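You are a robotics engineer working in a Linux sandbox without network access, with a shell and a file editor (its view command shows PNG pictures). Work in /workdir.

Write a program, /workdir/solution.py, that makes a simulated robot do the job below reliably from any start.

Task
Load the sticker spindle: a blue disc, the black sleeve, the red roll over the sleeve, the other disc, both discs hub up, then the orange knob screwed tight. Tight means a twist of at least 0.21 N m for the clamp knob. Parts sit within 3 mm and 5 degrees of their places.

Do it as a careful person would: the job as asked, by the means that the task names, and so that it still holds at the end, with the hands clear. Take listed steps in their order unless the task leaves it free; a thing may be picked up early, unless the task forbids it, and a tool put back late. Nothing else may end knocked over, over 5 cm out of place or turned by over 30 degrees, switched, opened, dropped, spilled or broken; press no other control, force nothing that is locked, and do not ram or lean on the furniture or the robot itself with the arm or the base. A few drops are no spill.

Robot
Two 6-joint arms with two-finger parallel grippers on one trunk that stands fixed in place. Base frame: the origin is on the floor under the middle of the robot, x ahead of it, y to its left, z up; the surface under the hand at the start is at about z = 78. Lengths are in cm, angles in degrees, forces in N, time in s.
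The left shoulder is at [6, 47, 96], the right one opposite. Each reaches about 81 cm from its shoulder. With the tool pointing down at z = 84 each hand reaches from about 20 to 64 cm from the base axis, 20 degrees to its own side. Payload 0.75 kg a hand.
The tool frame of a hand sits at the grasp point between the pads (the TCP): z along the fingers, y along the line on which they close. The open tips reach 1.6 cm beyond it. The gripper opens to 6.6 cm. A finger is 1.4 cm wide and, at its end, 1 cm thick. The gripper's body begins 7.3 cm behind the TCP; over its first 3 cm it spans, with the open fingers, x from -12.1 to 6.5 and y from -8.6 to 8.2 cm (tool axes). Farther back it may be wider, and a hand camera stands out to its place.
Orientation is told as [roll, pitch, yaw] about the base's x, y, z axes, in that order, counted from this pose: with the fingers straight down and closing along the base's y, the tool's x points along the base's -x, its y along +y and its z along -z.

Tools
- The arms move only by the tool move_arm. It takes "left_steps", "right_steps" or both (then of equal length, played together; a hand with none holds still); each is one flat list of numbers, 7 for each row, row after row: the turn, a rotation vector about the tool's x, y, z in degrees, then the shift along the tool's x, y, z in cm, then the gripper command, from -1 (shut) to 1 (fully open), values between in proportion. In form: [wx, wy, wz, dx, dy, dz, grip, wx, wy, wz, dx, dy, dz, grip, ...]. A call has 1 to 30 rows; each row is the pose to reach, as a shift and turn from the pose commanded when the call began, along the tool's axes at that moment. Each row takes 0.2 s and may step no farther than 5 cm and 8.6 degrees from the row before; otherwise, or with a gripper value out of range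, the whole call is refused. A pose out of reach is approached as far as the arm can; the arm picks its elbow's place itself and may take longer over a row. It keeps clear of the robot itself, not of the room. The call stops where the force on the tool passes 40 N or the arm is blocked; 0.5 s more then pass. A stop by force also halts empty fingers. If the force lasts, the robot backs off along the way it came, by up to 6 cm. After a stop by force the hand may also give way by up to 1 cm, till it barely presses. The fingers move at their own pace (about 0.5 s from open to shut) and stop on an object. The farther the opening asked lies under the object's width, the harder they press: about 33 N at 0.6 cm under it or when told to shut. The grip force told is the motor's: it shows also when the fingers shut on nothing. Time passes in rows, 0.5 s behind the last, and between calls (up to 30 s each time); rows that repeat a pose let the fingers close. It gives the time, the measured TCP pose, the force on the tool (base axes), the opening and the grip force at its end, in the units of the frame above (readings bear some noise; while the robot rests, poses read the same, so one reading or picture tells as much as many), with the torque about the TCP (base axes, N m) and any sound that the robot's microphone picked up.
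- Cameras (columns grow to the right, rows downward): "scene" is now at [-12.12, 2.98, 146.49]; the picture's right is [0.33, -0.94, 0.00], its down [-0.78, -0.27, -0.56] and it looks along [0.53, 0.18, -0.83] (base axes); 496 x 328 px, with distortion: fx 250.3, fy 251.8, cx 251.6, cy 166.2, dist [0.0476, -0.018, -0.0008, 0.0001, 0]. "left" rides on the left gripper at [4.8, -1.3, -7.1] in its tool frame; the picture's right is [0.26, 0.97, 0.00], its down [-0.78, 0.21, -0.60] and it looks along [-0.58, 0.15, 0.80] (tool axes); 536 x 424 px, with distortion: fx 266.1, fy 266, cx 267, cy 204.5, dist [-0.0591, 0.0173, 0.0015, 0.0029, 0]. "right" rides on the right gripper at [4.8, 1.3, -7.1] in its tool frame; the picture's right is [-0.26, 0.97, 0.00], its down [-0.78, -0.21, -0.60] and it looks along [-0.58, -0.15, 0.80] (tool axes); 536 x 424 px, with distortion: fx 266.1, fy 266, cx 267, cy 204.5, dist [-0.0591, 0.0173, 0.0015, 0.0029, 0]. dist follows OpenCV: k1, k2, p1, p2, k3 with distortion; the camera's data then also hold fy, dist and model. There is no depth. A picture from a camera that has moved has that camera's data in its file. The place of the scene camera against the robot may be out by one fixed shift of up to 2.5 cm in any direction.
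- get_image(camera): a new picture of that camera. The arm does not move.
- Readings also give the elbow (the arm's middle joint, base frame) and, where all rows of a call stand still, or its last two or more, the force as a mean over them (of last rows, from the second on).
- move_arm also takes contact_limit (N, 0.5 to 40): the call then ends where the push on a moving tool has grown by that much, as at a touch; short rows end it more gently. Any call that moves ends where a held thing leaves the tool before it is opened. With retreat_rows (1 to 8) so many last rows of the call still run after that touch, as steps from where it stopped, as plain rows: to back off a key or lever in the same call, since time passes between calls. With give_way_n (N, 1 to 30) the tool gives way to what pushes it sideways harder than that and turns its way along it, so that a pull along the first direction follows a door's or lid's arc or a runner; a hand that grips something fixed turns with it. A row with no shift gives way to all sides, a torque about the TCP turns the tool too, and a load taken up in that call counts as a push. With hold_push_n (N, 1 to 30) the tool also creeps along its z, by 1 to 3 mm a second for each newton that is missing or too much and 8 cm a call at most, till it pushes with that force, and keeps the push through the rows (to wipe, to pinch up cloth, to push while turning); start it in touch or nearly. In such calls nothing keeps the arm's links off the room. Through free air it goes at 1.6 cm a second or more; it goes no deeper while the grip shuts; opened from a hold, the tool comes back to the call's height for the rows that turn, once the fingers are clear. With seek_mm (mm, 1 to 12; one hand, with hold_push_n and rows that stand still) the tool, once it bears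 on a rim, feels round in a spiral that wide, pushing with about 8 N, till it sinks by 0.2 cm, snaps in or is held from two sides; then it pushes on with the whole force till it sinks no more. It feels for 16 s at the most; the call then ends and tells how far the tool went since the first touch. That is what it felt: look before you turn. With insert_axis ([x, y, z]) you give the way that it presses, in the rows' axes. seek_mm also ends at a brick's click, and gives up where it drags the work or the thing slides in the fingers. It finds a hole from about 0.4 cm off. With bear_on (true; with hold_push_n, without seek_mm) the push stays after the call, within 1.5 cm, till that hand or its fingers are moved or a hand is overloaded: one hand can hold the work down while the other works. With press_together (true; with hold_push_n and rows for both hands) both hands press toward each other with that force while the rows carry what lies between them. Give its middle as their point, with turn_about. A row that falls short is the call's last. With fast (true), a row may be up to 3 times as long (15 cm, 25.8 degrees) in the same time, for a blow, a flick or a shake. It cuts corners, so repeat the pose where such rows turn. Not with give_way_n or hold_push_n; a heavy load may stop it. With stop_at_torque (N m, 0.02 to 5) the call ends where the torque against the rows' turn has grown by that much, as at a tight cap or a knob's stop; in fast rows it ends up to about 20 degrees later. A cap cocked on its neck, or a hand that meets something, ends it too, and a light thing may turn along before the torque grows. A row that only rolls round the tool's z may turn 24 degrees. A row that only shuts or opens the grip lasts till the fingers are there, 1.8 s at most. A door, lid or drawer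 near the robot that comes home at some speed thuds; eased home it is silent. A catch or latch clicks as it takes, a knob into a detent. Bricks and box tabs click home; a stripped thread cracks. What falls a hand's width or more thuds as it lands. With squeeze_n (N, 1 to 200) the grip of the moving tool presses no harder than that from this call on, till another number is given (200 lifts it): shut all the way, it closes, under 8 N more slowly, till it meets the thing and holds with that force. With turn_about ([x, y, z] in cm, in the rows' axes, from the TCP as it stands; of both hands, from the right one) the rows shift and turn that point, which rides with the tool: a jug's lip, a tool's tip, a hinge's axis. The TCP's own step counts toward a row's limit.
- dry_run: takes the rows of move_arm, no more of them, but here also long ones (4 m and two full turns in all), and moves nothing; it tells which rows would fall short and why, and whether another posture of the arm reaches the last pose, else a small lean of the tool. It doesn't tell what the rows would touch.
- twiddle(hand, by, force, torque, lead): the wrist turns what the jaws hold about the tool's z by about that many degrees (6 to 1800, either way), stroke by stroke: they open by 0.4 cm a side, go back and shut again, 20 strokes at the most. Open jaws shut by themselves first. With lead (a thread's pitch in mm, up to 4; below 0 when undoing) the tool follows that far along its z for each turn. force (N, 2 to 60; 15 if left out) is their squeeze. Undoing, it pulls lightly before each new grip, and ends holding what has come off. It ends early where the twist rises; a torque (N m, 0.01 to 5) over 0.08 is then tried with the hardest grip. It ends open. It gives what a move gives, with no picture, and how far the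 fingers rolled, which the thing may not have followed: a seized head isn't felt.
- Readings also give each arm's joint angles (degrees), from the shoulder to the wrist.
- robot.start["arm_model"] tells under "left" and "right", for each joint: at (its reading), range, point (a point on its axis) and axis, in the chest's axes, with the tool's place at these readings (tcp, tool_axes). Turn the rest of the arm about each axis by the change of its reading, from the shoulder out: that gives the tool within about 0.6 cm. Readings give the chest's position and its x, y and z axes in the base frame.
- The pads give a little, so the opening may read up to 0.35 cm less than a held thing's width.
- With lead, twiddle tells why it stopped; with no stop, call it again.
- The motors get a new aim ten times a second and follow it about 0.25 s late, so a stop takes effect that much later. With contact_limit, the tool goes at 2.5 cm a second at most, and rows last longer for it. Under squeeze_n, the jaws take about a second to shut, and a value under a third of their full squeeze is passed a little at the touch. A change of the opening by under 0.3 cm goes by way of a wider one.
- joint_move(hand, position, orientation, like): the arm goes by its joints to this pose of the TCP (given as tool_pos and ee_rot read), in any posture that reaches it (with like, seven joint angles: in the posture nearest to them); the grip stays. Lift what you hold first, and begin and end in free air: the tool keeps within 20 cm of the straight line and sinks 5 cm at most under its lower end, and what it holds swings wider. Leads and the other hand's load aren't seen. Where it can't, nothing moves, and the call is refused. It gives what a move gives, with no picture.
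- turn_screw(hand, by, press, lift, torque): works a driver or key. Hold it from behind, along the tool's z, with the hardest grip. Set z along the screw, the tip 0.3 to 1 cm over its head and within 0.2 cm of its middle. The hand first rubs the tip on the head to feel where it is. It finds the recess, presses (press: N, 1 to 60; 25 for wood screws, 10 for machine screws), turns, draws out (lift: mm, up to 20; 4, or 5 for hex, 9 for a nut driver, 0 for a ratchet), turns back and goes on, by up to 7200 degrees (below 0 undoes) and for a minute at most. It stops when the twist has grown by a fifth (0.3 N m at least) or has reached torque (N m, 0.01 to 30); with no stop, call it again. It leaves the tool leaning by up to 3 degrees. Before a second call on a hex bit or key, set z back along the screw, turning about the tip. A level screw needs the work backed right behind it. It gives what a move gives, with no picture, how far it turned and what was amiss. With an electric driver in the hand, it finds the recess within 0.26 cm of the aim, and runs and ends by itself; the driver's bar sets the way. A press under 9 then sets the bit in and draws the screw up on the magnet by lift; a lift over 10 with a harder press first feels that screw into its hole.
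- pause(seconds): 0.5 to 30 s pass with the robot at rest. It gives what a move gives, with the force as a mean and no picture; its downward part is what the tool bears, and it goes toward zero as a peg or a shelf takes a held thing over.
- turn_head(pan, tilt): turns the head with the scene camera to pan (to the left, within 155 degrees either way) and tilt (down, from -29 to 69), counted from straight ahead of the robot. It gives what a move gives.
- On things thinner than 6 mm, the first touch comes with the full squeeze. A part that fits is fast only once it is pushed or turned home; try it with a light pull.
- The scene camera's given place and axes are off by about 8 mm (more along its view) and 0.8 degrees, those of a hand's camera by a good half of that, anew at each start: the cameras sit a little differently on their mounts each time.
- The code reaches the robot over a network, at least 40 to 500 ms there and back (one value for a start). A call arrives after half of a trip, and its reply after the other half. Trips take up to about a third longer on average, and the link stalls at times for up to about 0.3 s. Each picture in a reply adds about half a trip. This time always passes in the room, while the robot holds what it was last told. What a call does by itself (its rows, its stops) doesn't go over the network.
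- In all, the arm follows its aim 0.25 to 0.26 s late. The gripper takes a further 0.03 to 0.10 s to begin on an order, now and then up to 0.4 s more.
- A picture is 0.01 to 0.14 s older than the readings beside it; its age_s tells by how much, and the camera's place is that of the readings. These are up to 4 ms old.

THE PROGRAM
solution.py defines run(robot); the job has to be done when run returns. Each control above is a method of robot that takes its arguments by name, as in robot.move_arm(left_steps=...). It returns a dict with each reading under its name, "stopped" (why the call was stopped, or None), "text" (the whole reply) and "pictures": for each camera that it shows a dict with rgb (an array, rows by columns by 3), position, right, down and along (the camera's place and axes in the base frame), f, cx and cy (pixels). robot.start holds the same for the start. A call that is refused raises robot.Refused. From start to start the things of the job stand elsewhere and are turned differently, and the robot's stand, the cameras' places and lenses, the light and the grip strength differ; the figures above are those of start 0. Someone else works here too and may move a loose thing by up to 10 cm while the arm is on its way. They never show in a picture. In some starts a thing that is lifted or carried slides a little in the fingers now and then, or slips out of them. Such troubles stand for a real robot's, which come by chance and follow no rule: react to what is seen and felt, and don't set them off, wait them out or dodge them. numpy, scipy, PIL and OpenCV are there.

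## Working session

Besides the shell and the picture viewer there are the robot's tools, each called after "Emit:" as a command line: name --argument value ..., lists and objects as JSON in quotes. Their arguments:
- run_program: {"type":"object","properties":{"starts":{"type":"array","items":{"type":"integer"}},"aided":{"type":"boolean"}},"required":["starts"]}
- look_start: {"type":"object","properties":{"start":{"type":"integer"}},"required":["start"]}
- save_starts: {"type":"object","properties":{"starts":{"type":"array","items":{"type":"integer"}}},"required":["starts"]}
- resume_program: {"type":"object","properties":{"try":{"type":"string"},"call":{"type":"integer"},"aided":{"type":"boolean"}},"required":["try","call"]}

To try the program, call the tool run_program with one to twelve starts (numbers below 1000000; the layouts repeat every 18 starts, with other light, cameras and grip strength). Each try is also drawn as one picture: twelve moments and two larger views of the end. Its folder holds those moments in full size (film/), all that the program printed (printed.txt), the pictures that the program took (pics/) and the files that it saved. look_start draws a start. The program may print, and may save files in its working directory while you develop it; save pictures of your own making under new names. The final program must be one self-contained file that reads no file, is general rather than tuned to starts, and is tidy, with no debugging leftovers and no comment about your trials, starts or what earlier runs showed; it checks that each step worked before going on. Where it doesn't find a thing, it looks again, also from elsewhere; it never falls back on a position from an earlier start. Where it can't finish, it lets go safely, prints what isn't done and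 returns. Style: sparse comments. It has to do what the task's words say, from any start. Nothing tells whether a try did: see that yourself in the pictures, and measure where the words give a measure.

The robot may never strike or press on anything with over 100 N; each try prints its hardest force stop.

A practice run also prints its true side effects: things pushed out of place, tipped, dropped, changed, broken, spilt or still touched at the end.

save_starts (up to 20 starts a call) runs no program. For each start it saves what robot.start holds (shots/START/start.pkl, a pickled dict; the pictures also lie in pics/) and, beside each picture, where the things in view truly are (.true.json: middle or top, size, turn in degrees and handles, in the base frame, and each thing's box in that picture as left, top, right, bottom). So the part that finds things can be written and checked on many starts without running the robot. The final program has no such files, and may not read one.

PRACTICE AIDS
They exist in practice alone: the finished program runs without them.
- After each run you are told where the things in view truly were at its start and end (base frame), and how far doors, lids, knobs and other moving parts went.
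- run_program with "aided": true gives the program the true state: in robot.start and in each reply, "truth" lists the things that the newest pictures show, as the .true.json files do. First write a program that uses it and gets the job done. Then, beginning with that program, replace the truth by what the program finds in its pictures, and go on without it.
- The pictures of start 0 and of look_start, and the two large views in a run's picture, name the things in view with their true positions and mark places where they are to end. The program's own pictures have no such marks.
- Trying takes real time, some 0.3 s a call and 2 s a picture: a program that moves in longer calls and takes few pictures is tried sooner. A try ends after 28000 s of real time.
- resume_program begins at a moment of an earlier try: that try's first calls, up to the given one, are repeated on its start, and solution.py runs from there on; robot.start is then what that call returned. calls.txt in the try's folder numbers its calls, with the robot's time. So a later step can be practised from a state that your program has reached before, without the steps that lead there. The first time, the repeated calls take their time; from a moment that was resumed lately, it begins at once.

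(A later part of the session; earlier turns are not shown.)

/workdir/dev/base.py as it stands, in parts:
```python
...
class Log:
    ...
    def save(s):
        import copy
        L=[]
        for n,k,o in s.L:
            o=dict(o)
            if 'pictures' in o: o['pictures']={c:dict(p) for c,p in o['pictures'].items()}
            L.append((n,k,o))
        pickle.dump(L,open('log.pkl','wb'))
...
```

```bash
cd /workdir && cat solution.py | sed -n 850,1240p
```

```text
    """The tool pose that rests a held part on a point."""
    axis = hold[1][:, 2]
    lean = np.arctan2(-axis[0], -axis[2])
    R = tool_axes(yaw, lean - set_down_tilt(kind, lean))
    wanted = R @ tool_axes(0, lean).T @ UP
    R = align(R @ axis, wanted) @ R
    return point - lowest(kind, wanted) * UP - R @ hold[0], R


def scooping(middle, yaw, side):
    """The tool pose with one finger under the rim of a disc that lies hub down, and the other over it."""
    R = tool_axes(yaw, 45 * DEG) @ turn([0, 0, side * np.pi / 2])
    tip = middle + turn([0, 0, yaw]) @ [-3.35, 0, -.1]
    return tip - R @ [.45, -np.sign(R[2, 1]) * SCOOP_OPENING / 2, 1.6], R


class Thing:
    """state: lost, loose (upright on the table), fallen (in any other pose), held or fitted."""

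    def __init__(self, survey, kind, level):
        self.survey, self.kind, self.level = survey, kind, level
        self.index, self.axes, self.state, self.seen = None, np.eye(3), 'lost', False
        self.latest = self.hold = None
        self.regrips = 0

    def put(self, foot):
        self.index, self.axes, self.state = np.r_[self.survey.add(foot[:2], 3.), self.level], np.eye(3), 'loose'

    def lay(self, foot, axis):
        level_axis = unit(np.cross(UP, axis) + 1e-9)
        self.index, self.state = self.survey.add(foot, 1.), 'fallen'
        self.axes = np.c_[np.cross(level_axis, axis), level_axis, axis]

    def lose(self):
        self.state, self.seen = 'lost', False

    @property
    def foot(self):
        return self.survey.x[self.index]

    @property
    def middle(self):
        return self.foot + self.axes[:, 2] * height(self.kind) / 2

    @property
    def toppled(self):
        return self.axes[2, 2] < .6

    @property
    def screen(self):
        return self.foot, self.axes, self.kind

    def cloud(self):
        return surface(self.kind) @ self.axes.T + self.foot


class TableMap:
    """Which centimetre squares were seen to be bare wood, and which to be covered by equipment."""

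    def __init__(self):
        self.grid = np.stack(np.meshgrid(np.arange(12., 80), np.arange(-70., 71), [0.], indexing='ij'), -1)[:, :, 0]
        self.wood, self.covered = np.zeros((2,) + self.grid.shape[:2])

    def add(self, view, level, things):
        points = (self.grid + level * UP).reshape(-1, 3)
        uv = view.project(points)
        shown = view.shows(uv) & (unit(view.p - points)[:, 2] > .4) & ((points - view.p) @ view.R[:, 2] > 5)
        for thing in things:
            shown &= ~hidden(points, view.p, *thing.screen)
            shown &= np.linalg.norm((points - thing.middle)[:, :2], axis=1) > radius(thing.kind) + 2
        cells = view.cells(uv)
        self.wood += (shown & (view.colour('wood')[cells] > .4)).reshape(self.wood.shape)
        self.covered += (shown & (view.colour('plain')[cells] > .4)).reshape(self.wood.shape)

    def cloud(self, level):
        """Whatever covers the wood is taken to rise steeply from its border."""
        covered = ((self.covered > 0) & (self.wood == 0)).astype(np.uint8)
        covered = cv2.morphologyEx(covered, cv2.MORPH_OPEN, np.ones((5, 5), np.uint8))
        depth = cv2.distanceTransform(covered, cv2.DIST_L2, 3)
        tops = self.grid + np.minimum(2.7 + .8 * depth, 10)[..., None] * UP
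        return np.vstack([tops[covered > 0], (self.grid + 1.5 * UP)[(covered > 0) & (depth < 1.5)]]) + level * UP

    def spots(self, margin):
        bare = cv2.morphologyEx((self.wood > self.covered).astype(np.uint8), cv2.MORPH_CLOSE, np.ones((3, 3), np.uint8))
        room = cv2.distanceTransform(np.pad(bare, 1), cv2.DIST_L2, 3)[1:-1, 1:-1]
        return self.grid[::2, ::2][room[::2, ::2] > margin]


def strain(arm, p, R, rise):
    """The cost of a tool pose, and of rise cm above it, in the wrist's twist and the arm's stretch."""
    twist = (np.arctan2(-R[1, 0], -R[0, 0]) - arm.chain.heading(p) + np.pi) % (2 * np.pi) - np.pi
    slack = min(arm.chain.slack(p, R), arm.chain.slack(p + rise * UP, R))
    return .3 * twist ** 2 + .5 * max(1.5 - slack, 0) if slack > 0 and R[2, 2] < -.5 else np.inf


def risk(arm, p, R, opening, cloud, table):
    """The cost of a tool pose in the room that it leaves round the hand and in the joints."""
    room = clearance(p, R, opening, cloud, table)
    if room < .3:
        return np.inf
    high = arm.chain.within_reach(np.r_[p[:2], table + TRAVEL + 3], R)
    margin = min(arm.margin(p, R), arm.margin(high, R)) / DEG
    return 2 * max(2 - room, 0) ** 2 + .4 * max(10 - margin, 0) if margin > 4 else np.inf


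def best_yaw(arm, pose, opening, rise, cloud, table):
    """The cheapest yaw for the tool pose that pose(yaw) gives, as (cost, yaw)."""
    best = np.inf, 0.
    for cost, yaw in sorted((strain(arm, *pose(yaw), rise), yaw) for yaw in YAWS):
        if cost < best[0]:
            best = min(best, (cost + risk(arm, *pose(yaw), opening, cloud, table), yaw))
    return best


# ---------------------------------------------------------------- moving about and seeing

# each part in its order, with the height of its seat above the table
STACK = [('disc', 1.35), ('sleeve', 3.15), ('roll', 1.78), ('disc', 7.55), ('knob', 9.37)]
SLEEVE_TOP = 7.55
THREAD_START = 10.
SEAT_TOLERANCE = .35
HEAD_POSES = (0, 50), (30, 45), (-30, 45), (0, 62), (0, 35)


def resting_level(kind, seat):
    """Where a part comes to rest on the spindle by itself."""
    return THREAD_START if kind == 'knob' else seat


class Bench:
    """Knows where things are, and moves the arms over them."""

    def __init__(self, robot):
        self.robot, self.survey, self.map = robot, Survey(), TableMap()
        self.arms = [Arm(robot, hand, self.survey) for hand in HANDS]
        self.level = self.survey.add([TABLE], .6)
        self.spindle = Thing(self.survey, 'spindle', self.level)
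        self.parts = [Thing(self.survey, kind, self.level) for kind, _ in STACK]
        self.stack, self.active, self.explored, self.head_shift = [], None, False, np.zeros(3)
        self.survey.solve()

    @property
    def table(self):
        return self.survey.x[self.level[0]]

    def standing(self, *but):
        return [t for t in [self.spindle] + self.parts if t.state not in ('lost', 'held') and t not in but]

    def obstacles(self, *but):
        return np.vstack([t.cloud() for t in self.standing(*but)] + [self.map.cloud(self.table)])

    def screens(self, thing):
        return [t.screen for t in self.standing(thing) if t.seen]

    def axis_point(self, rise):
        return self.spindle.foot + rise * UP

    def nearest_arm(self, point):
        return min(self.arms, key=lambda arm: norm(point - arm.chain.shoulder))

    def vacant(self, thing, foot):
        return all(norm((foot - t.middle)[:2]) > radius(t.kind) + radius(thing.kind) - 1.2
                   for t in self.standing(thing) if t.seen or thing.state == 'lost')

    def free_spots(self, part, near):
        size = radius(part.kind) + part.toppled * height(part.kind) / 2
        spots = self.map.spots(size + 1.5) + self.table * UP
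        for thing in self.standing(part):
            spots = spots[np.linalg.norm((spots - thing.middle)[:, :2], axis=1) > radius(thing.kind) + size + 3]
        return spots[np.argsort(np.linalg.norm(spots - near, axis=1))]

    def rise(self, arm, level):
        """Straight up; from where the arm is at full stretch the hand leans as well."""
        p, R = arm.pose()
        straight = [z for z in np.arange(level, p[2] + 1, -1.) if arm.chain.slack(np.r_[p[:2], z], R) > -.5]
        for z in straight[:1] + [level]:
            if arm.pose()[0][2] < z - 1.:
                goal = np.r_[p[:2], z]
                if z not in straight:
                    R = arm.chain.leaned(goal, R)
                    goal = arm.chain.within_reach(goal, R)
                if arm.line(goal, R):
                    raise Trouble(f'the {arm.hand} arm was stopped on its way up')

    def park(self, arm):
        side = np.sign(arm.chain.shoulder[1])
        self.rise(arm, self.table + TRAVEL)
        arm.swing(np.array([20., 30 * side, self.table + 27]), tool_axes(-50 * DEG * side))
        if self.active is arm:
            self.active = None

    def travel(self, arm, p, R, hanging=0.):
        """Up, over everything, and to the spot above the pose."""
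        if self.active not in (None, arm):
            self.park(self.active)
        self.active = arm
        level = self.table + TRAVEL + hanging
        self.rise(arm, level)
        arm.swing(arm.chain.within_reach(np.r_[p[:2], max(p[2], level)], R), R)

    def view_from(self, arm, target, distance, twist=0.):
        for lean in np.arange(0, 61, 5) * DEG:
            R = tool_axes(arm.chain.heading(target) + twist * (1 - lean), lean)
            p = target - R @ [-2., 0, distance]
            p[2] = max(p[2], self.table + max(TRAVEL + 2, .9 * distance))
            if arm.chain.slack(p, R) > 1:
                break
        self.travel(arm, p, R)
        if arm.opening != OPEN:
            arm.grip(OPEN)

    def head_view(self, pan, tilt):
        if self.active:
            self.park(self.active)
        self.robot.turn_head(pan=pan, tilt=tilt)
        view = View(self.robot.get_image(camera='scene')['pictures']['scene'])
        view.p += self.head_shift
        return view

    def sighting(self, arm, view, thing, fit):
        depth_share = .003 + .0012 * norm(fit.centre - fit.eye) / radius(thing.kind)
        return arm, view.q, fit, (thing.index, PIVOT[thing.kind]), *fit.as_measurement(depth_share, .7 * DEG)

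    def sight(self, arm, view, thing, middle, reach):
        """Finds an upright thing within reach of a point and adds it to the survey."""
        fixed, calibrated = thing.state == 'fitted' or thing is self.spindle, arm.looks > 1
        spread = (1, 1, .3, .02, .02, .01) if calibrated else (1, 1, 1.2, .07, .07, .01)
        starts = [middle] if thing.seen and calibrated else []
        if not (fixed and starts):
            starts += [foot for _, foot in candidates(view, thing.kind, middle, reach) if self.vacant(thing, foot)]
        for foot in starts[:4]:
            fit = fit_thing(view, thing.kind, foot, np.eye(3), spread, screens=self.screens(thing),
                            threaded=thing.state == 'fitted')
            if fit.quality < .65 or fit.inner_quality < .35 or fit.cover < .45:
                continue
            if calibrated and not fixed and (abs(fit.origin[2] - self.table) > .7 or fit.axis[2] < .99):
                continue
            if thing.state in ('lost', 'fallen') or self.survey.surprise(self.sighting(arm, view, thing, fit)) > 6:
                if fixed:
                    continue
                trial = Thing(self.survey, thing.kind, self.level)
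                trial.put(fit.origin)
                if self.survey.surprise(self.sighting(arm, view, trial, fit)) > 6:
                    continue
                thing.put(fit.origin)
            self.survey.sightings.append(self.sighting(arm, view, thing, fit))
            thing.seen, thing.latest = True, fit.shifted(self.table - fit.origin[2])
            return True
        return False

    def astray_fits(self, view, part, middle, reach):
        """Fits of a part in any pose: as last seen, wherever its colour shows, and on the spindle."""
        kind, screens, spread = part.kind, self.screens(part), (1, 1, .6, .15, .15, .15)
        if part.state == 'fallen':
            yield fit_thing(view, kind, part.foot, part.axes, spread, screens=screens)
        if norm((middle - self.spindle.foot)[:2]) < reach and kind == STACK[len(self.stack)][0]:
            poses = [(self.axis_point(z), np.eye(3)) for z in np.arange(STACK[len(self.stack)][1], TIP, .2)]
            yield search(view, kind, poses, box((.2, .1), (.2, .1), (0, 1)), (.3, .3, .3, .05, .05, .01), screens, True)
        for _, spot in candidates(view, kind, middle, reach, .2, fallen=True)[:4]:
            yield search(view, kind, resting_poses(kind, spot), box((1.5, .15), (1.5, .15), (0, 1)), spread, screens)

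    def sight_astray(self, view, part, middle, reach):
        """Finds a part that does not stand upright on the table."""
        for fit in self.astray_fits(view, part, middle, reach):
            gap = fit.origin[2] + lowest(part.kind, fit.axis) - self.table
            centre = fit.origin + fit.axis * height(part.kind) / 2
            twin = any(t.kind == part.kind and norm(t.middle - centre) < 2 for t in self.standing(part))
            if fit.quality < .7 or fit.inner_quality < .35 or fit.cover < .45 or twin or not -1 < gap < TIP:
                continue
            if part.seen and norm(part.middle - centre) < 1 or (
                    fit.cover > .85 and colour_share(view, part.kind, fit, self.screens(part)) > .35):
                part.lay(fit.shifted(-gap) if gap < .5 else fit.origin, fit.axis)
                part.seen, part.latest = True, part.foot
                return True
        return False

    def look(self, arm, wanted=None):
        """Takes a hand picture and returns the things that were found in it."""
        view, found = arm.picture(), []
        if arm.opening == OPEN and arm.finger_fits < 4:
            fit = fit_fingers(view, *arm.pose(view.q), OPEN)
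            if fit.quality > .7:
                self.survey.sightings.append((arm, view.q, fit, None, *fit.as_measurement(.004, .15 * DEG)))
                arm.finger_fits += 1
                self.survey.solve()
                arm.place(view)
        below = np.r_[view.p[:2], self.table] + view.R[:, 2] * [6, 6, 0]
        bare = all(part.state != 'fitted' for part in self.parts)
        for thing in [self.spindle] * bare + self.parts:
            if thing.state == 'held' or thing.state == 'lost' and not arm.looks:
                continue
            if thing.state == 'lost':
                middle, reach = below, 25
            else:
                in_view = view.shows(view.project(thing.foot + ring(1.5, PIVOT[thing.kind], 6))).all()
                middle = np.r_[thing.middle[:2], self.table] if thing.state == 'fallen' else thing.foot
                reach = 12 if in_view or thing is wanted or not thing.seen else 3
            if self.sight(arm, view, thing, middle, reach) or (
                    thing is wanted and self.sight_astray(view, thing, middle, reach)):
                found.append(thing)
                if not arm.looks and len(found) == 1:
                    self.survey.solve()
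                    arm.place(view)
        self.survey.solve()
        arm.place(view)
        arm.looks += bool(found)
        if arm.looks > 1:
            self.map.add(view, self.table, self.standing())
        return found

    def guess_places(self, view, spindle_foot):
        """Rough places of everything from the head camera."""
        for thing in [self.spindle] + self.parts:
            thing.lose()
        self.spindle.put(spindle_foot)
        for part in sorted(self.parts, key=lambda t: -radius(t.kind)):
            for _, foot in candidates(view, part.kind, spindle_foot, 40, .2):
                apart = all(norm(foot - t.foot) > radius(t.kind) + radius(part.kind) for t in self.standing())
                if apart and on_table(view, foot):
                    part.put(foot)
                    break

    def calibrate(self, arm):
        """Views the spindle from several sides; False if it is not there."""
        seen = 0
        for count, view in enumerate(((26, 0), (18, 1.1), (18, -1.1), (15, 0), (22, .6), (22, -.6), (30, 0), (17, 0))):
            self.view_from(arm, self.spindle.foot, *view)
            seen += self.spindle in self.look(arm)
            if seen >= 4 and arm.finger_fits >= 2 or count > 2 and not seen:
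                break
        return seen >= 3 and arm.finger_fits >= 1

    def explore(self):
        """Finds the spindle, calibrates both arms on it and looks for the parts."""
        for arm in self.arms:
            self.park(arm)
        for pose in HEAD_POSES:
            view = self.head_view(*pose)
            for _, foot in candidates(view, 'spindle', np.array([42., 0, self.table]), 30, .45)[:2]:
                self.guess_places(view, foot)
                if all(self.calibrate(arm) for arm in sorted(self.arms, key=lambda a: norm(foot - a.chain.shoulder))):
                    self.head_shift = (self.spindle.foot - foot) * [1, 1, 0]
                    for part in self.parts:
                        if not part.seen:
                            self.find(part)
                    self.explored = True
                    return
        raise Missing('the spindle was not found')

    def hunches(self, part):
        """Where to look for a part: where it was, where the head camera sees its like, then all over."""
        if part.index is not None:
            yield np.r_[part.middle[:2], self.table], 0.
            yield np.r_[part.middle[:2], self.table], 1.
        views = [self.head_view(*pose) for pose in HEAD_POSES[:2]]
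        for fallen in (False, True):
            for view in views:
                feet = [foot for _, foot in candidates(view, part.kind, self.spindle.foot, 65, .15, fallen)]
                yield from [(foot, 0.) for foot in feet if self.vacant(part, foot) and on_table(view, foot)][:2]
        for spot in np.array([(x, y, self.table) for y in (0, 18, -18, 36, -36, 54, 72) for x in (30, 50)]):
            if any(on_table(view, spot) for view in views):
                yield spot, 0.

    def find(self, part):
        part.lose()
        for spot, twist in self.hunches(part):
            arm = self.nearest_arm(spot)
            self.view_from(arm, spot, 25, twist)
            if part in self.look(arm, part):
                return True
        return False

    def in_tool(self, arm, part, hold, threaded=False):
        """Measures the pose of a part between the fingers in the tool's axes; None if it is not seen there."""
        view = arm.picture()
        p, R = arm.pose(view.q)
        view.p, view.R = (view.p - p) @ R, R.T @ view.R
        screens, spread = [((self.spindle.foot - p) @ R, R.T, 'spindle')], (.3, .1, .3, .03, .06, .01)
        best = fit_thing(view, part.kind, *hold, spread, (7, 4, 3, 3), screens, threaded)
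        if best.quality < .72:
            swings = [turn([0, tilt * DEG, 0]) for tilt in range(-30, 31, 5)]
            poses = [(UP + swing @ (hold[0] - UP), swing @ hold[1]) for swing in swings]
            other = search(view, part.kind, poses, box((1.5, .1), (0, 1), (2, .1)), spread, screens, threaded)
            best = other if other.matched > 1.15 * best.matched + 3 else best
        change = norm(np.cross(best.axis, hold[1][:, 2]))
        if best.quality < .5 or best.cover < .3:
            return None
        axes = hold[1] if change < (3.5 if part.kind == 'knob' else .8) * DEG else best.axes
        return best.centre - PIVOT[part.kind] * axes[:, 2], axes

    def mount(self, part, level):
```

```bash
cd /workdir && cat solution.py | sed -n 1240,1640p
```

```text
    def mount(self, part, level):
        part.index = np.r_[self.spindle.index[:2], self.survey.add([self.table + level], .7)]
        part.axes, part.state, part.seen = np.eye(3), 'fitted', True

    def seated(self, arm, part, low, high):
        """Looks whether a part sits between these heights on the spindle."""
        level = np.clip(part.foot[2] - self.table, low, high) if part.state == 'fallen' else high
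        self.mount(part, level)
        for distance, twist in ((13, 0), (12, .9), (12, -.9)):
            self.view_from(arm, self.axis_point(level), distance, twist)
            if part in self.look(arm):
                if low - SEAT_TOLERANCE < part.foot[2] - self.table < high + SEAT_TOLERANCE:
                    return True
        part.lose()
        return False


# ---------------------------------------------------------------- the job

# leans of the fingers against a part's axis, for a part that stands and for one that is toppled
LEANS = np.array([0, 6, 12, 18, 24, 30, 36]) * DEG
RIGHTING_LEANS = np.array([57, -43, 137, -123, 147, -133, 90, -90]) * DEG
PITCH = .1
# twists in N m: one that is safely tight, and the one that is aimed for
TIGHT, AMPLE = .25, .33


class Job(Bench):
    tight = False

    def leg(self, part, start, goal, rise, around):
        """The cheapest way to take a part from a pose to a point: (cost, arm, lean, yaw, end yaw)."""
        kind, cloud, toppled = part.kind, self.obstacles(part), start[1][2, 2] < .6
        best, opening = (np.inf,), approach_opening(kind)
        for lean in RIGHTING_LEANS[:2 if kind == 'disc' else None] if toppled else LEANS:
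            hold = planned_hold(kind, lean)
            least = 5 * np.sin(set_down_tilt(kind, lean)) ** 2 if toppled else 8 * lean ** 2
            for arm in self.arms:
                if least < best[0]:
                    cost, yaw = best_yaw(arm, partial(gripping, kind, *start, lean), opening, 4., cloud, self.table)
                    if least + cost < best[0]:
                        more, end = best_yaw(arm, partial(placing, kind, hold, goal), opening, rise, around, self.table)
                        best = min(best, (least + cost + more, arm, lean, yaw, end), key=lambda way: way[0])
        return best

    def last_leg(self, part, start, seat):
        around = self.obstacles(part, self.spindle, *self.stack)
        return self.leg(part, start, self.axis_point(seat), TIP + 1 - seat, around)

    def route(self, part, seat):
        """The first leg toward the spindle, and the spot on the table where it ends if it gets no farther."""
        start, via = (part.foot, part.axes), None
        best = (np.inf,) if part.toppled else self.last_leg(part, start, seat)
        if best[0] > 4:
            cloud, least = self.obstacles(part), best[0] - 2
            for spot in self.free_spots(part, np.array([32., 0, self.table]))[:60:4]:
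                first = self.leg(part, start, spot, 4., cloud)
                cost = first[0] + (self.last_leg(part, (spot, np.eye(3)), seat)[0] if first[0] < least else 0)
                if cost < least:
                    best, via, least = first, spot, cost
        if best[0] == np.inf:
            part.seen = False
            raise Trouble(f'there is no room to take the {part.kind}')
        return best[1:], via

    def approach(self, arm, part, lean, yaw):
        """Brings the open fingers round a part and gives its pose between them; None if it is elsewhere."""
        kind, planned, axis = part.kind, part.middle, part.axes[:, 2]
        p, R = gripping(kind, part.foot, part.axes, lean, yaw)
        point, way = planned_hold(kind, lean)[0], UP if part.toppled else axis
        above = ((part.foot - p) @ way - lowest(kind, -axis if part.toppled else -UP) + 2) * way

        def in_place():
            return norm(part.middle - planned) < 1 and part.axes[:, 2] @ axis > .98

        self.travel(arm, p + above + UP, R)
        arm.opening = approach_opening(kind)
        self.look(arm, part)
        if not in_place() or clearance(p, R, arm.opening, self.obstacles(part), self.table - .2) < .1:
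            return None
        if arm.line(part.foot - R @ point + above + UP, R, pace=1.) or part not in self.look(arm, part):
            part.seen = False
            return None
        if not in_place():
            return None
        foot, R = part.latest, align(axis, part.axes[:, 2]) @ R
        p = foot - R @ point
        if arm.margin(p, R) < DEG:
            return None
        arm.settle(p + above, R, point, .25, 2)
        if not arm.ease(p + .3 * way, R):
            raise Trouble(f'the fingers met something above the {kind}')
        arm.settle(p, R, point, .13, 3)
        p, R = arm.pose()
        hold = self.in_tool(arm, part, ((foot - p) @ R, R.T @ part.axes))
        return (hold[0], R.T @ part.axes) if hold is not None and norm(hold[0] - point) < .6 else None

    def pinches(self, arm, part):
        return abs(arm.gap + .12 - GRIP_WIDTH[part.kind]) < .3

    def pick(self, arm, part, lean, yaw):
        """Takes a part and lifts it; False if that has to be done afresh."""
        hold = self.approach(arm, part, lean, yaw)
        if hold is None:
            return False
        arm.grip(0, squeeze_n=200)
        if not self.pinches(arm, part):
            raise Trouble(f'the fingers missed the {part.kind}')
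        stood = part.state == 'loose'
        part.state, part.hold = 'held', (hold[0] * [1, 0, 1], hold[1])
        for level in (arm.pose()[0][2] + 4, self.table + TRAVEL):
            self.rise(arm, level)
            self.check_hold(arm, part)
            if stood and part.regrips < 3 and grip_depth(part.kind, part.hold) < .75:
                part.regrips += 1
                self.put_down(arm, part, part.foot, yaw)
                return False
        return True

    def check_hold(self, arm, part, threaded=False):
        """Tells how far the part has slid in the hand; infinite if it is felt there but not seen."""
        hold = self.in_tool(arm, part, part.hold, threaded)
        if not arm.loaded:
            raise Trouble(f'the {part.kind} left the hand')
        if hold is None:
            return np.inf
        slid, part.hold = norm(hold[0] - part.hold[0]), hold
        return slid

    def held_foot(self, arm, part):
        p, R = arm.pose()
        return p + R @ part.hold[0]

    def carry(self, arm, part, point, yaw):
        p, R = placing(part.kind, part.hold, np.r_[point[:2], self.table + TIP + 2], yaw)
        self.travel(arm, p, R, p[2] - self.table - TRAVEL)
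        self.check_hold(arm, part)

    def lower(self, arm, part, point, yaw, pace=.5):
        """Moves the held part toward a point and tells how far above it the part stays."""
        p, R = placing(part.kind, part.hold, point, yaw)
        arm.line(p, R, pace=pace, contact_limit=16)
        if not arm.loaded:
            raise Trouble(f'the {part.kind} left the hand')
        return (self.held_foot(arm, part) - p - R @ part.hold[0])[2]

    def put_down(self, arm, part, spot, yaw):
        self.lower(arm, part, spot + 1.5 * UP, yaw, 1.)
        self.check_hold(arm, part)
        for _ in range(4):
            if self.lower(arm, part, spot, yaw) < .12:
                break
        upright = (arm.pose()[1] @ part.hold[1])[2, 2] > .995
        part.put(self.held_foot(arm, part))
        part.seen = upright
        arm.grip(approach_opening(part.kind))
        self.rise(arm, self.table + TRAVEL)

    def enter(self, arm, part, rim, yaw):
        """Gets the held part's hole over a rim at this height of the spindle."""
        threaded, depth = rim < TIP, .55 if part.kind == 'knob' else .8
        for _ in range(5):
            for _ in range(3):
                p, R = placing(part.kind, part.hold, self.axis_point(rim + .55), yaw)
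                if arm.chain.slack(p, R) < -.8 or (R @ part.hold[1])[2, 2] < .999:
                    raise Trouble(f'the {part.kind} is held too aslant to reach the spindle')
                arm.settle(p, R, part.hold[0], .1)
                slid = self.check_hold(arm, part, threaded)
                if slid < .08:
                    break
            if slid == np.inf and not threaded:
                raise Trouble(f'the {part.kind} is not seen in the hand')
            goal = self.axis_point(rim - depth)
            if not any(self.lower(arm, part, goal, yaw, .3) < depth - .35 for _ in range(2)):
                arm.feel_down()
            self.check_hold(arm, part, True)
            offset = self.held_foot(arm, part) - self.axis_point(rim)
            if offset[2] < -.3 and norm(offset[:2]) < .45:
                return
        raise Trouble(f'the {part.kind} did not go on')

    def thread(self, arm, part, seat, yaw):
        """Slides the held part down the spindle to where it rests, and lets go."""
        rest = resting_level(part.kind, seat)

        def left():
            return self.held_foot(arm, part)[2] - self.table - rest

        self.carry(arm, part, self.spindle.foot, yaw)
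        self.enter(arm, part, TIP, yaw)
        if part.kind == 'roll':
            self.lower(arm, part, self.axis_point(SLEEVE_TOP + 1.), yaw)
            self.enter(arm, part, SLEEVE_TOP, yaw)
        for _ in range(10):
            before = left()
            if before < .3:
                break
            self.lower(arm, part, self.axis_point(rest + (.7 if before > 1.5 else .1)), yaw)
            self.check_hold(arm, part, True)
            if left() > max(before - .15, .9):
                self.enter(arm, part, rest + left(), yaw)
        if left() > .9:
            raise Trouble(f'the {part.kind} sticks on the spindle')
        arm.grip(approach_opening(part.kind))
        self.confirm(arm, part, seat)

    def confirm(self, arm, part, seat):
        if not self.seated(arm, part, seat, resting_level(part.kind, seat)):
            raise Trouble(f'the {part.kind} is not on its seat')
        self.stack.append(part)

    def plan_flip(self, disc):
        cloud = self.obstacles(disc)

        def cost(arm, yaw):
            return sum(strain(arm, p, R, 8.) + risk(arm, p, R, SCOOP_OPENING, cloud, self.table)
                       for p, R in (scooping(disc.middle, yaw, side) for side in (1, -1)))

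        least, arm, yaw = min(((cost(arm, yaw), arm, yaw) for arm in self.arms for yaw in YAWS), key=lambda w: w[0])
        if least == np.inf:
            raise Trouble('there is no room to turn the disc over')
        return arm, yaw

    def flip(self, disc):
        """Turns over a disc that lies hub down: scoops up its rim, pinches it, rolls the wrist and lets it down."""
        (arm, yaw), planned = self.plan_flip(disc), disc.middle
        back, scoop = np.array([[-1.6, 0, 0], [2., 0, 2.9]]) @ turn([0, 0, yaw]).T
        p, R = scooping(planned, yaw, 1)
        self.travel(arm, p, R)
        arm.opening = SCOOP_OPENING
        for rise in (8., 3.):
            arm.line(p + back + rise * UP, R)
            if disc not in self.look(arm, disc) or norm(disc.middle - planned) > 1:
                return
        p, R = scooping(disc.middle, yaw, 1)
        if not arm.ease(p + back + .4 * UP, R):
            raise Trouble('the fingers met something beside the disc')
        for offset in (back, 0):
            arm.settle(p + offset, R, within=.1, tries=3)
        arm.line(p + scoop, R, pace=.4)
        arm.grip(0, squeeze_n=200)
        if not .15 < arm.gap < .7:
            raise Trouble('the fingers missed the rim of the disc')
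        p, R = scooping(disc.middle, yaw, -1)
        self.travel(arm, p, R, 5.)
        arm.ease(p + scoop, R)
        arm.grip(SCOOP_OPENING)
        arm.ease(p + 2 * back + .5 * UP, R)

    def load(self, kind, seat):
        """Brings the next part one step nearer to its seat."""
        waiting = [t for t in self.parts if t.kind == kind and t not in self.stack]
        part = min(waiting, key=lambda t: (t.state == 'loose', t.index is None or norm(t.foot - self.spindle.foot)))
        if not part.seen and not any(self.find(part) for _ in range(3)):
            raise Missing(f'the {kind} was not found')
        offset = part.foot - self.spindle.foot
        if norm(offset[:2]) < .5 and not part.toppled and offset[2] < resting_level(kind, seat) + SEAT_TOLERANCE:
            return self.confirm(self.nearest_arm(part.foot), part, seat)
        if kind == 'disc' and part.axes[2, 2] < -.9:
            self.flip(part)
            return part.lose()
        (arm, lean, yaw, end_yaw), via = self.route(part, seat)
        if not self.pick(arm, part, lean, yaw):
            return
        if via is None:
            self.thread(arm, part, seat, end_yaw)
        else:
            self.carry(arm, part, via, end_yaw)
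            self.put_down(arm, part, via, end_yaw)

    def take_knob(self, arm, knob, level):
        """Winds the open hand back and closes it lightly on the knob."""
        point, ribs = np.array([0, 0, .75]), self.axis_point(level + 1.2)
        arm.roll(-arm.room_to_roll(-1), 22 * DEG)
        R = arm.pose()[1]
        R = arm.chain.leaned(ribs, align(R[:, 2], -UP) @ R)
        arm.settle(ribs - R @ point, R, point, .12)
        arm.relax()
        arm.grip(0, squeeze_n=16)
        if not self.pinches(arm, knob):
            raise Trouble('the fingers missed the knob')

    def cinch(self, arm, friction):
        """Turns on in small steps with the full grip, and gives the two highest twists."""
        arm.grip(0, squeeze_n=200)
        twists = [0.]
        for step in range(20):
            stopped = arm.roll(5 * DEG, 2.5 * DEG)
            twists.append(arm.twist() - friction)
            second, best = sorted(twists)[-2:]
            skids = stopped or twists[-1] < best - .12
            runs_free = step > 4 and np.mean(twists[-4:]) < .1
            if second > TIGHT and best > AMPLE or skids or runs_free or arm.room_to_roll(1) < -5 * DEG:
                break
        return second, best

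    def tighten(self, knob, seat):
        """Screws the knob down stroke by stroke, till one grip shows an ample twist or two show a tight one."""
        arm = self.nearest_arm(self.spindle.foot)
        level = knob.foot[2] - self.table
        p = self.axis_point(level + 2.2)
        R = tool_axes(arm.chain.heading(p))
        self.travel(arm, p + 3 * UP, arm.chain.leaned(p + 3 * UP, R))
        arm.opening = 4.6
        if not arm.ease(p, arm.chain.leaned(p, R)):
            raise Trouble('the fingers met something above the knob')
        idle, proofs = [.04], 0
        for _ in range(14):
            self.take_knob(arm, knob, max(level, seat))
            before, overdue = arm.q[5], level < seat - .15
            stopped = arm.roll(arm.room_to_roll(1) - overdue * 60 * DEG, 16 * DEG, stop_at_torque=.12)
            level -= PITCH * abs(arm.q[5] - before) / (2 * np.pi)
            if not (stopped or overdue):
                idle.append(arm.twist())
            elif arm.room_to_roll(1) > 40 * DEG:
                second, best = self.cinch(arm, np.clip(np.median(idle), .03, .1))
                if second > TIGHT:
                    proofs += 2 if best > AMPLE else 1
            arm.grip(4.)
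            if proofs >= 2:
                break
        if not self.seated(arm, knob, seat, seat):
            raise Trouble('the knob is not down on the disc')
        if proofs < 2:
            raise Trouble('the knob does not get tight')
        self.tight = True

    def stow(self, arm, part):
        """Puts a held part on a free spot of the table."""
        cloud, opening = self.obstacles(part), approach_opening(part.kind)
        ways = [(*best_yaw(arm, partial(placing, part.kind, part.hold, spot), opening, 4., cloud, self.table), spot)
                for spot in self.free_spots(part, part.foot)[:60:2]]
        cost, yaw, spot = min(ways, key=lambda way: max(way[0], 2), default=(np.inf, 0, None))
        if cost == np.inf:
            yaw, spot = arm.chain.heading(part.foot), np.r_[part.foot[:2], self.table]
        self.carry(arm, part, spot, yaw)
        self.put_down(arm, part, spot, yaw)

    def recover(self):
        """Frees the working hand and raises it; what it still holds goes back on the table."""
        arm = self.active
        if arm is None:
            return
        arm.rest()
        for part in [t for t in self.parts if t.state == 'held']:
            if arm.loaded:
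                self.stow(arm, part)
            else:
                part.put(arm.pose()[0])
                part.lose()
        if arm.opening == 0:
            arm.grip(min(arm.gap + 2, OPEN))
        self.rise(arm, self.table + TRAVEL)

    def work(self):
        setbacks, failed = 0, False
        for _ in range(60):
            try:
                if failed:
                    self.recover()
                failed = False
                if not self.explored:
                    self.explore()
                elif len(self.stack) < len(STACK):
                    self.load(*STACK[len(self.stack)])
                else:
                    return self.tighten(self.stack[-1], STACK[-1][1])
            except (Trouble, self.robot.Refused) as trouble:
                setbacks, failed = setbacks + 1, True
                if setbacks > 10:
                    raise
                print('Trying again:', trouble)
                if len(self.stack) == len(STACK):
                    self.stack.pop().lose()
        raise Trouble('too many attempts')

    def withdraw(self):
        """Lets go and takes the working hand away."""
        for _ in range(3):
            try:
                if self.active:
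                    self.recover()
                    self.park(self.active)
            except (Trouble, self.robot.Refused) as trouble:
                print('The hand is not yet clear:', trouble)


def run(robot):
    job = Job(robot)
    try:
        job.work()
    except Exception as trouble:
        print('Stopped:', trouble)
    job.withdraw()
    if job.tight:
        print('The spindle is loaded and the knob is tight.')
    else:
        undone = [f'the {kind} is not fitted' for kind, _ in STACK[len(job.stack):]]
        print('Not done:', ', '.join(undone + ['the knob is not tight']))
```

```bash
cd /workdir && python -c "
from PIL import Image, ImageDraw
ids=[108,113,116,123,125,128,134,144,146,148,152,155,157,160,163,165,168,171,174,176]
W,H=335,265
im=Image.new('RGB',(W*5,H*4))
for k,i in enumerate(ids):
    p=Image.open(f'runs/027_start103/pics/{i:03d}_right.png').convert('RGB').resize((W,H))
    ImageDraw.Draw(p).text((4,4),str(i),fill=(255,255,0))
    im.paste(p,(W*(k%5),H*(k//5)))
im.save('/tmp/m103.png')
"
```

```text
(no output)
```

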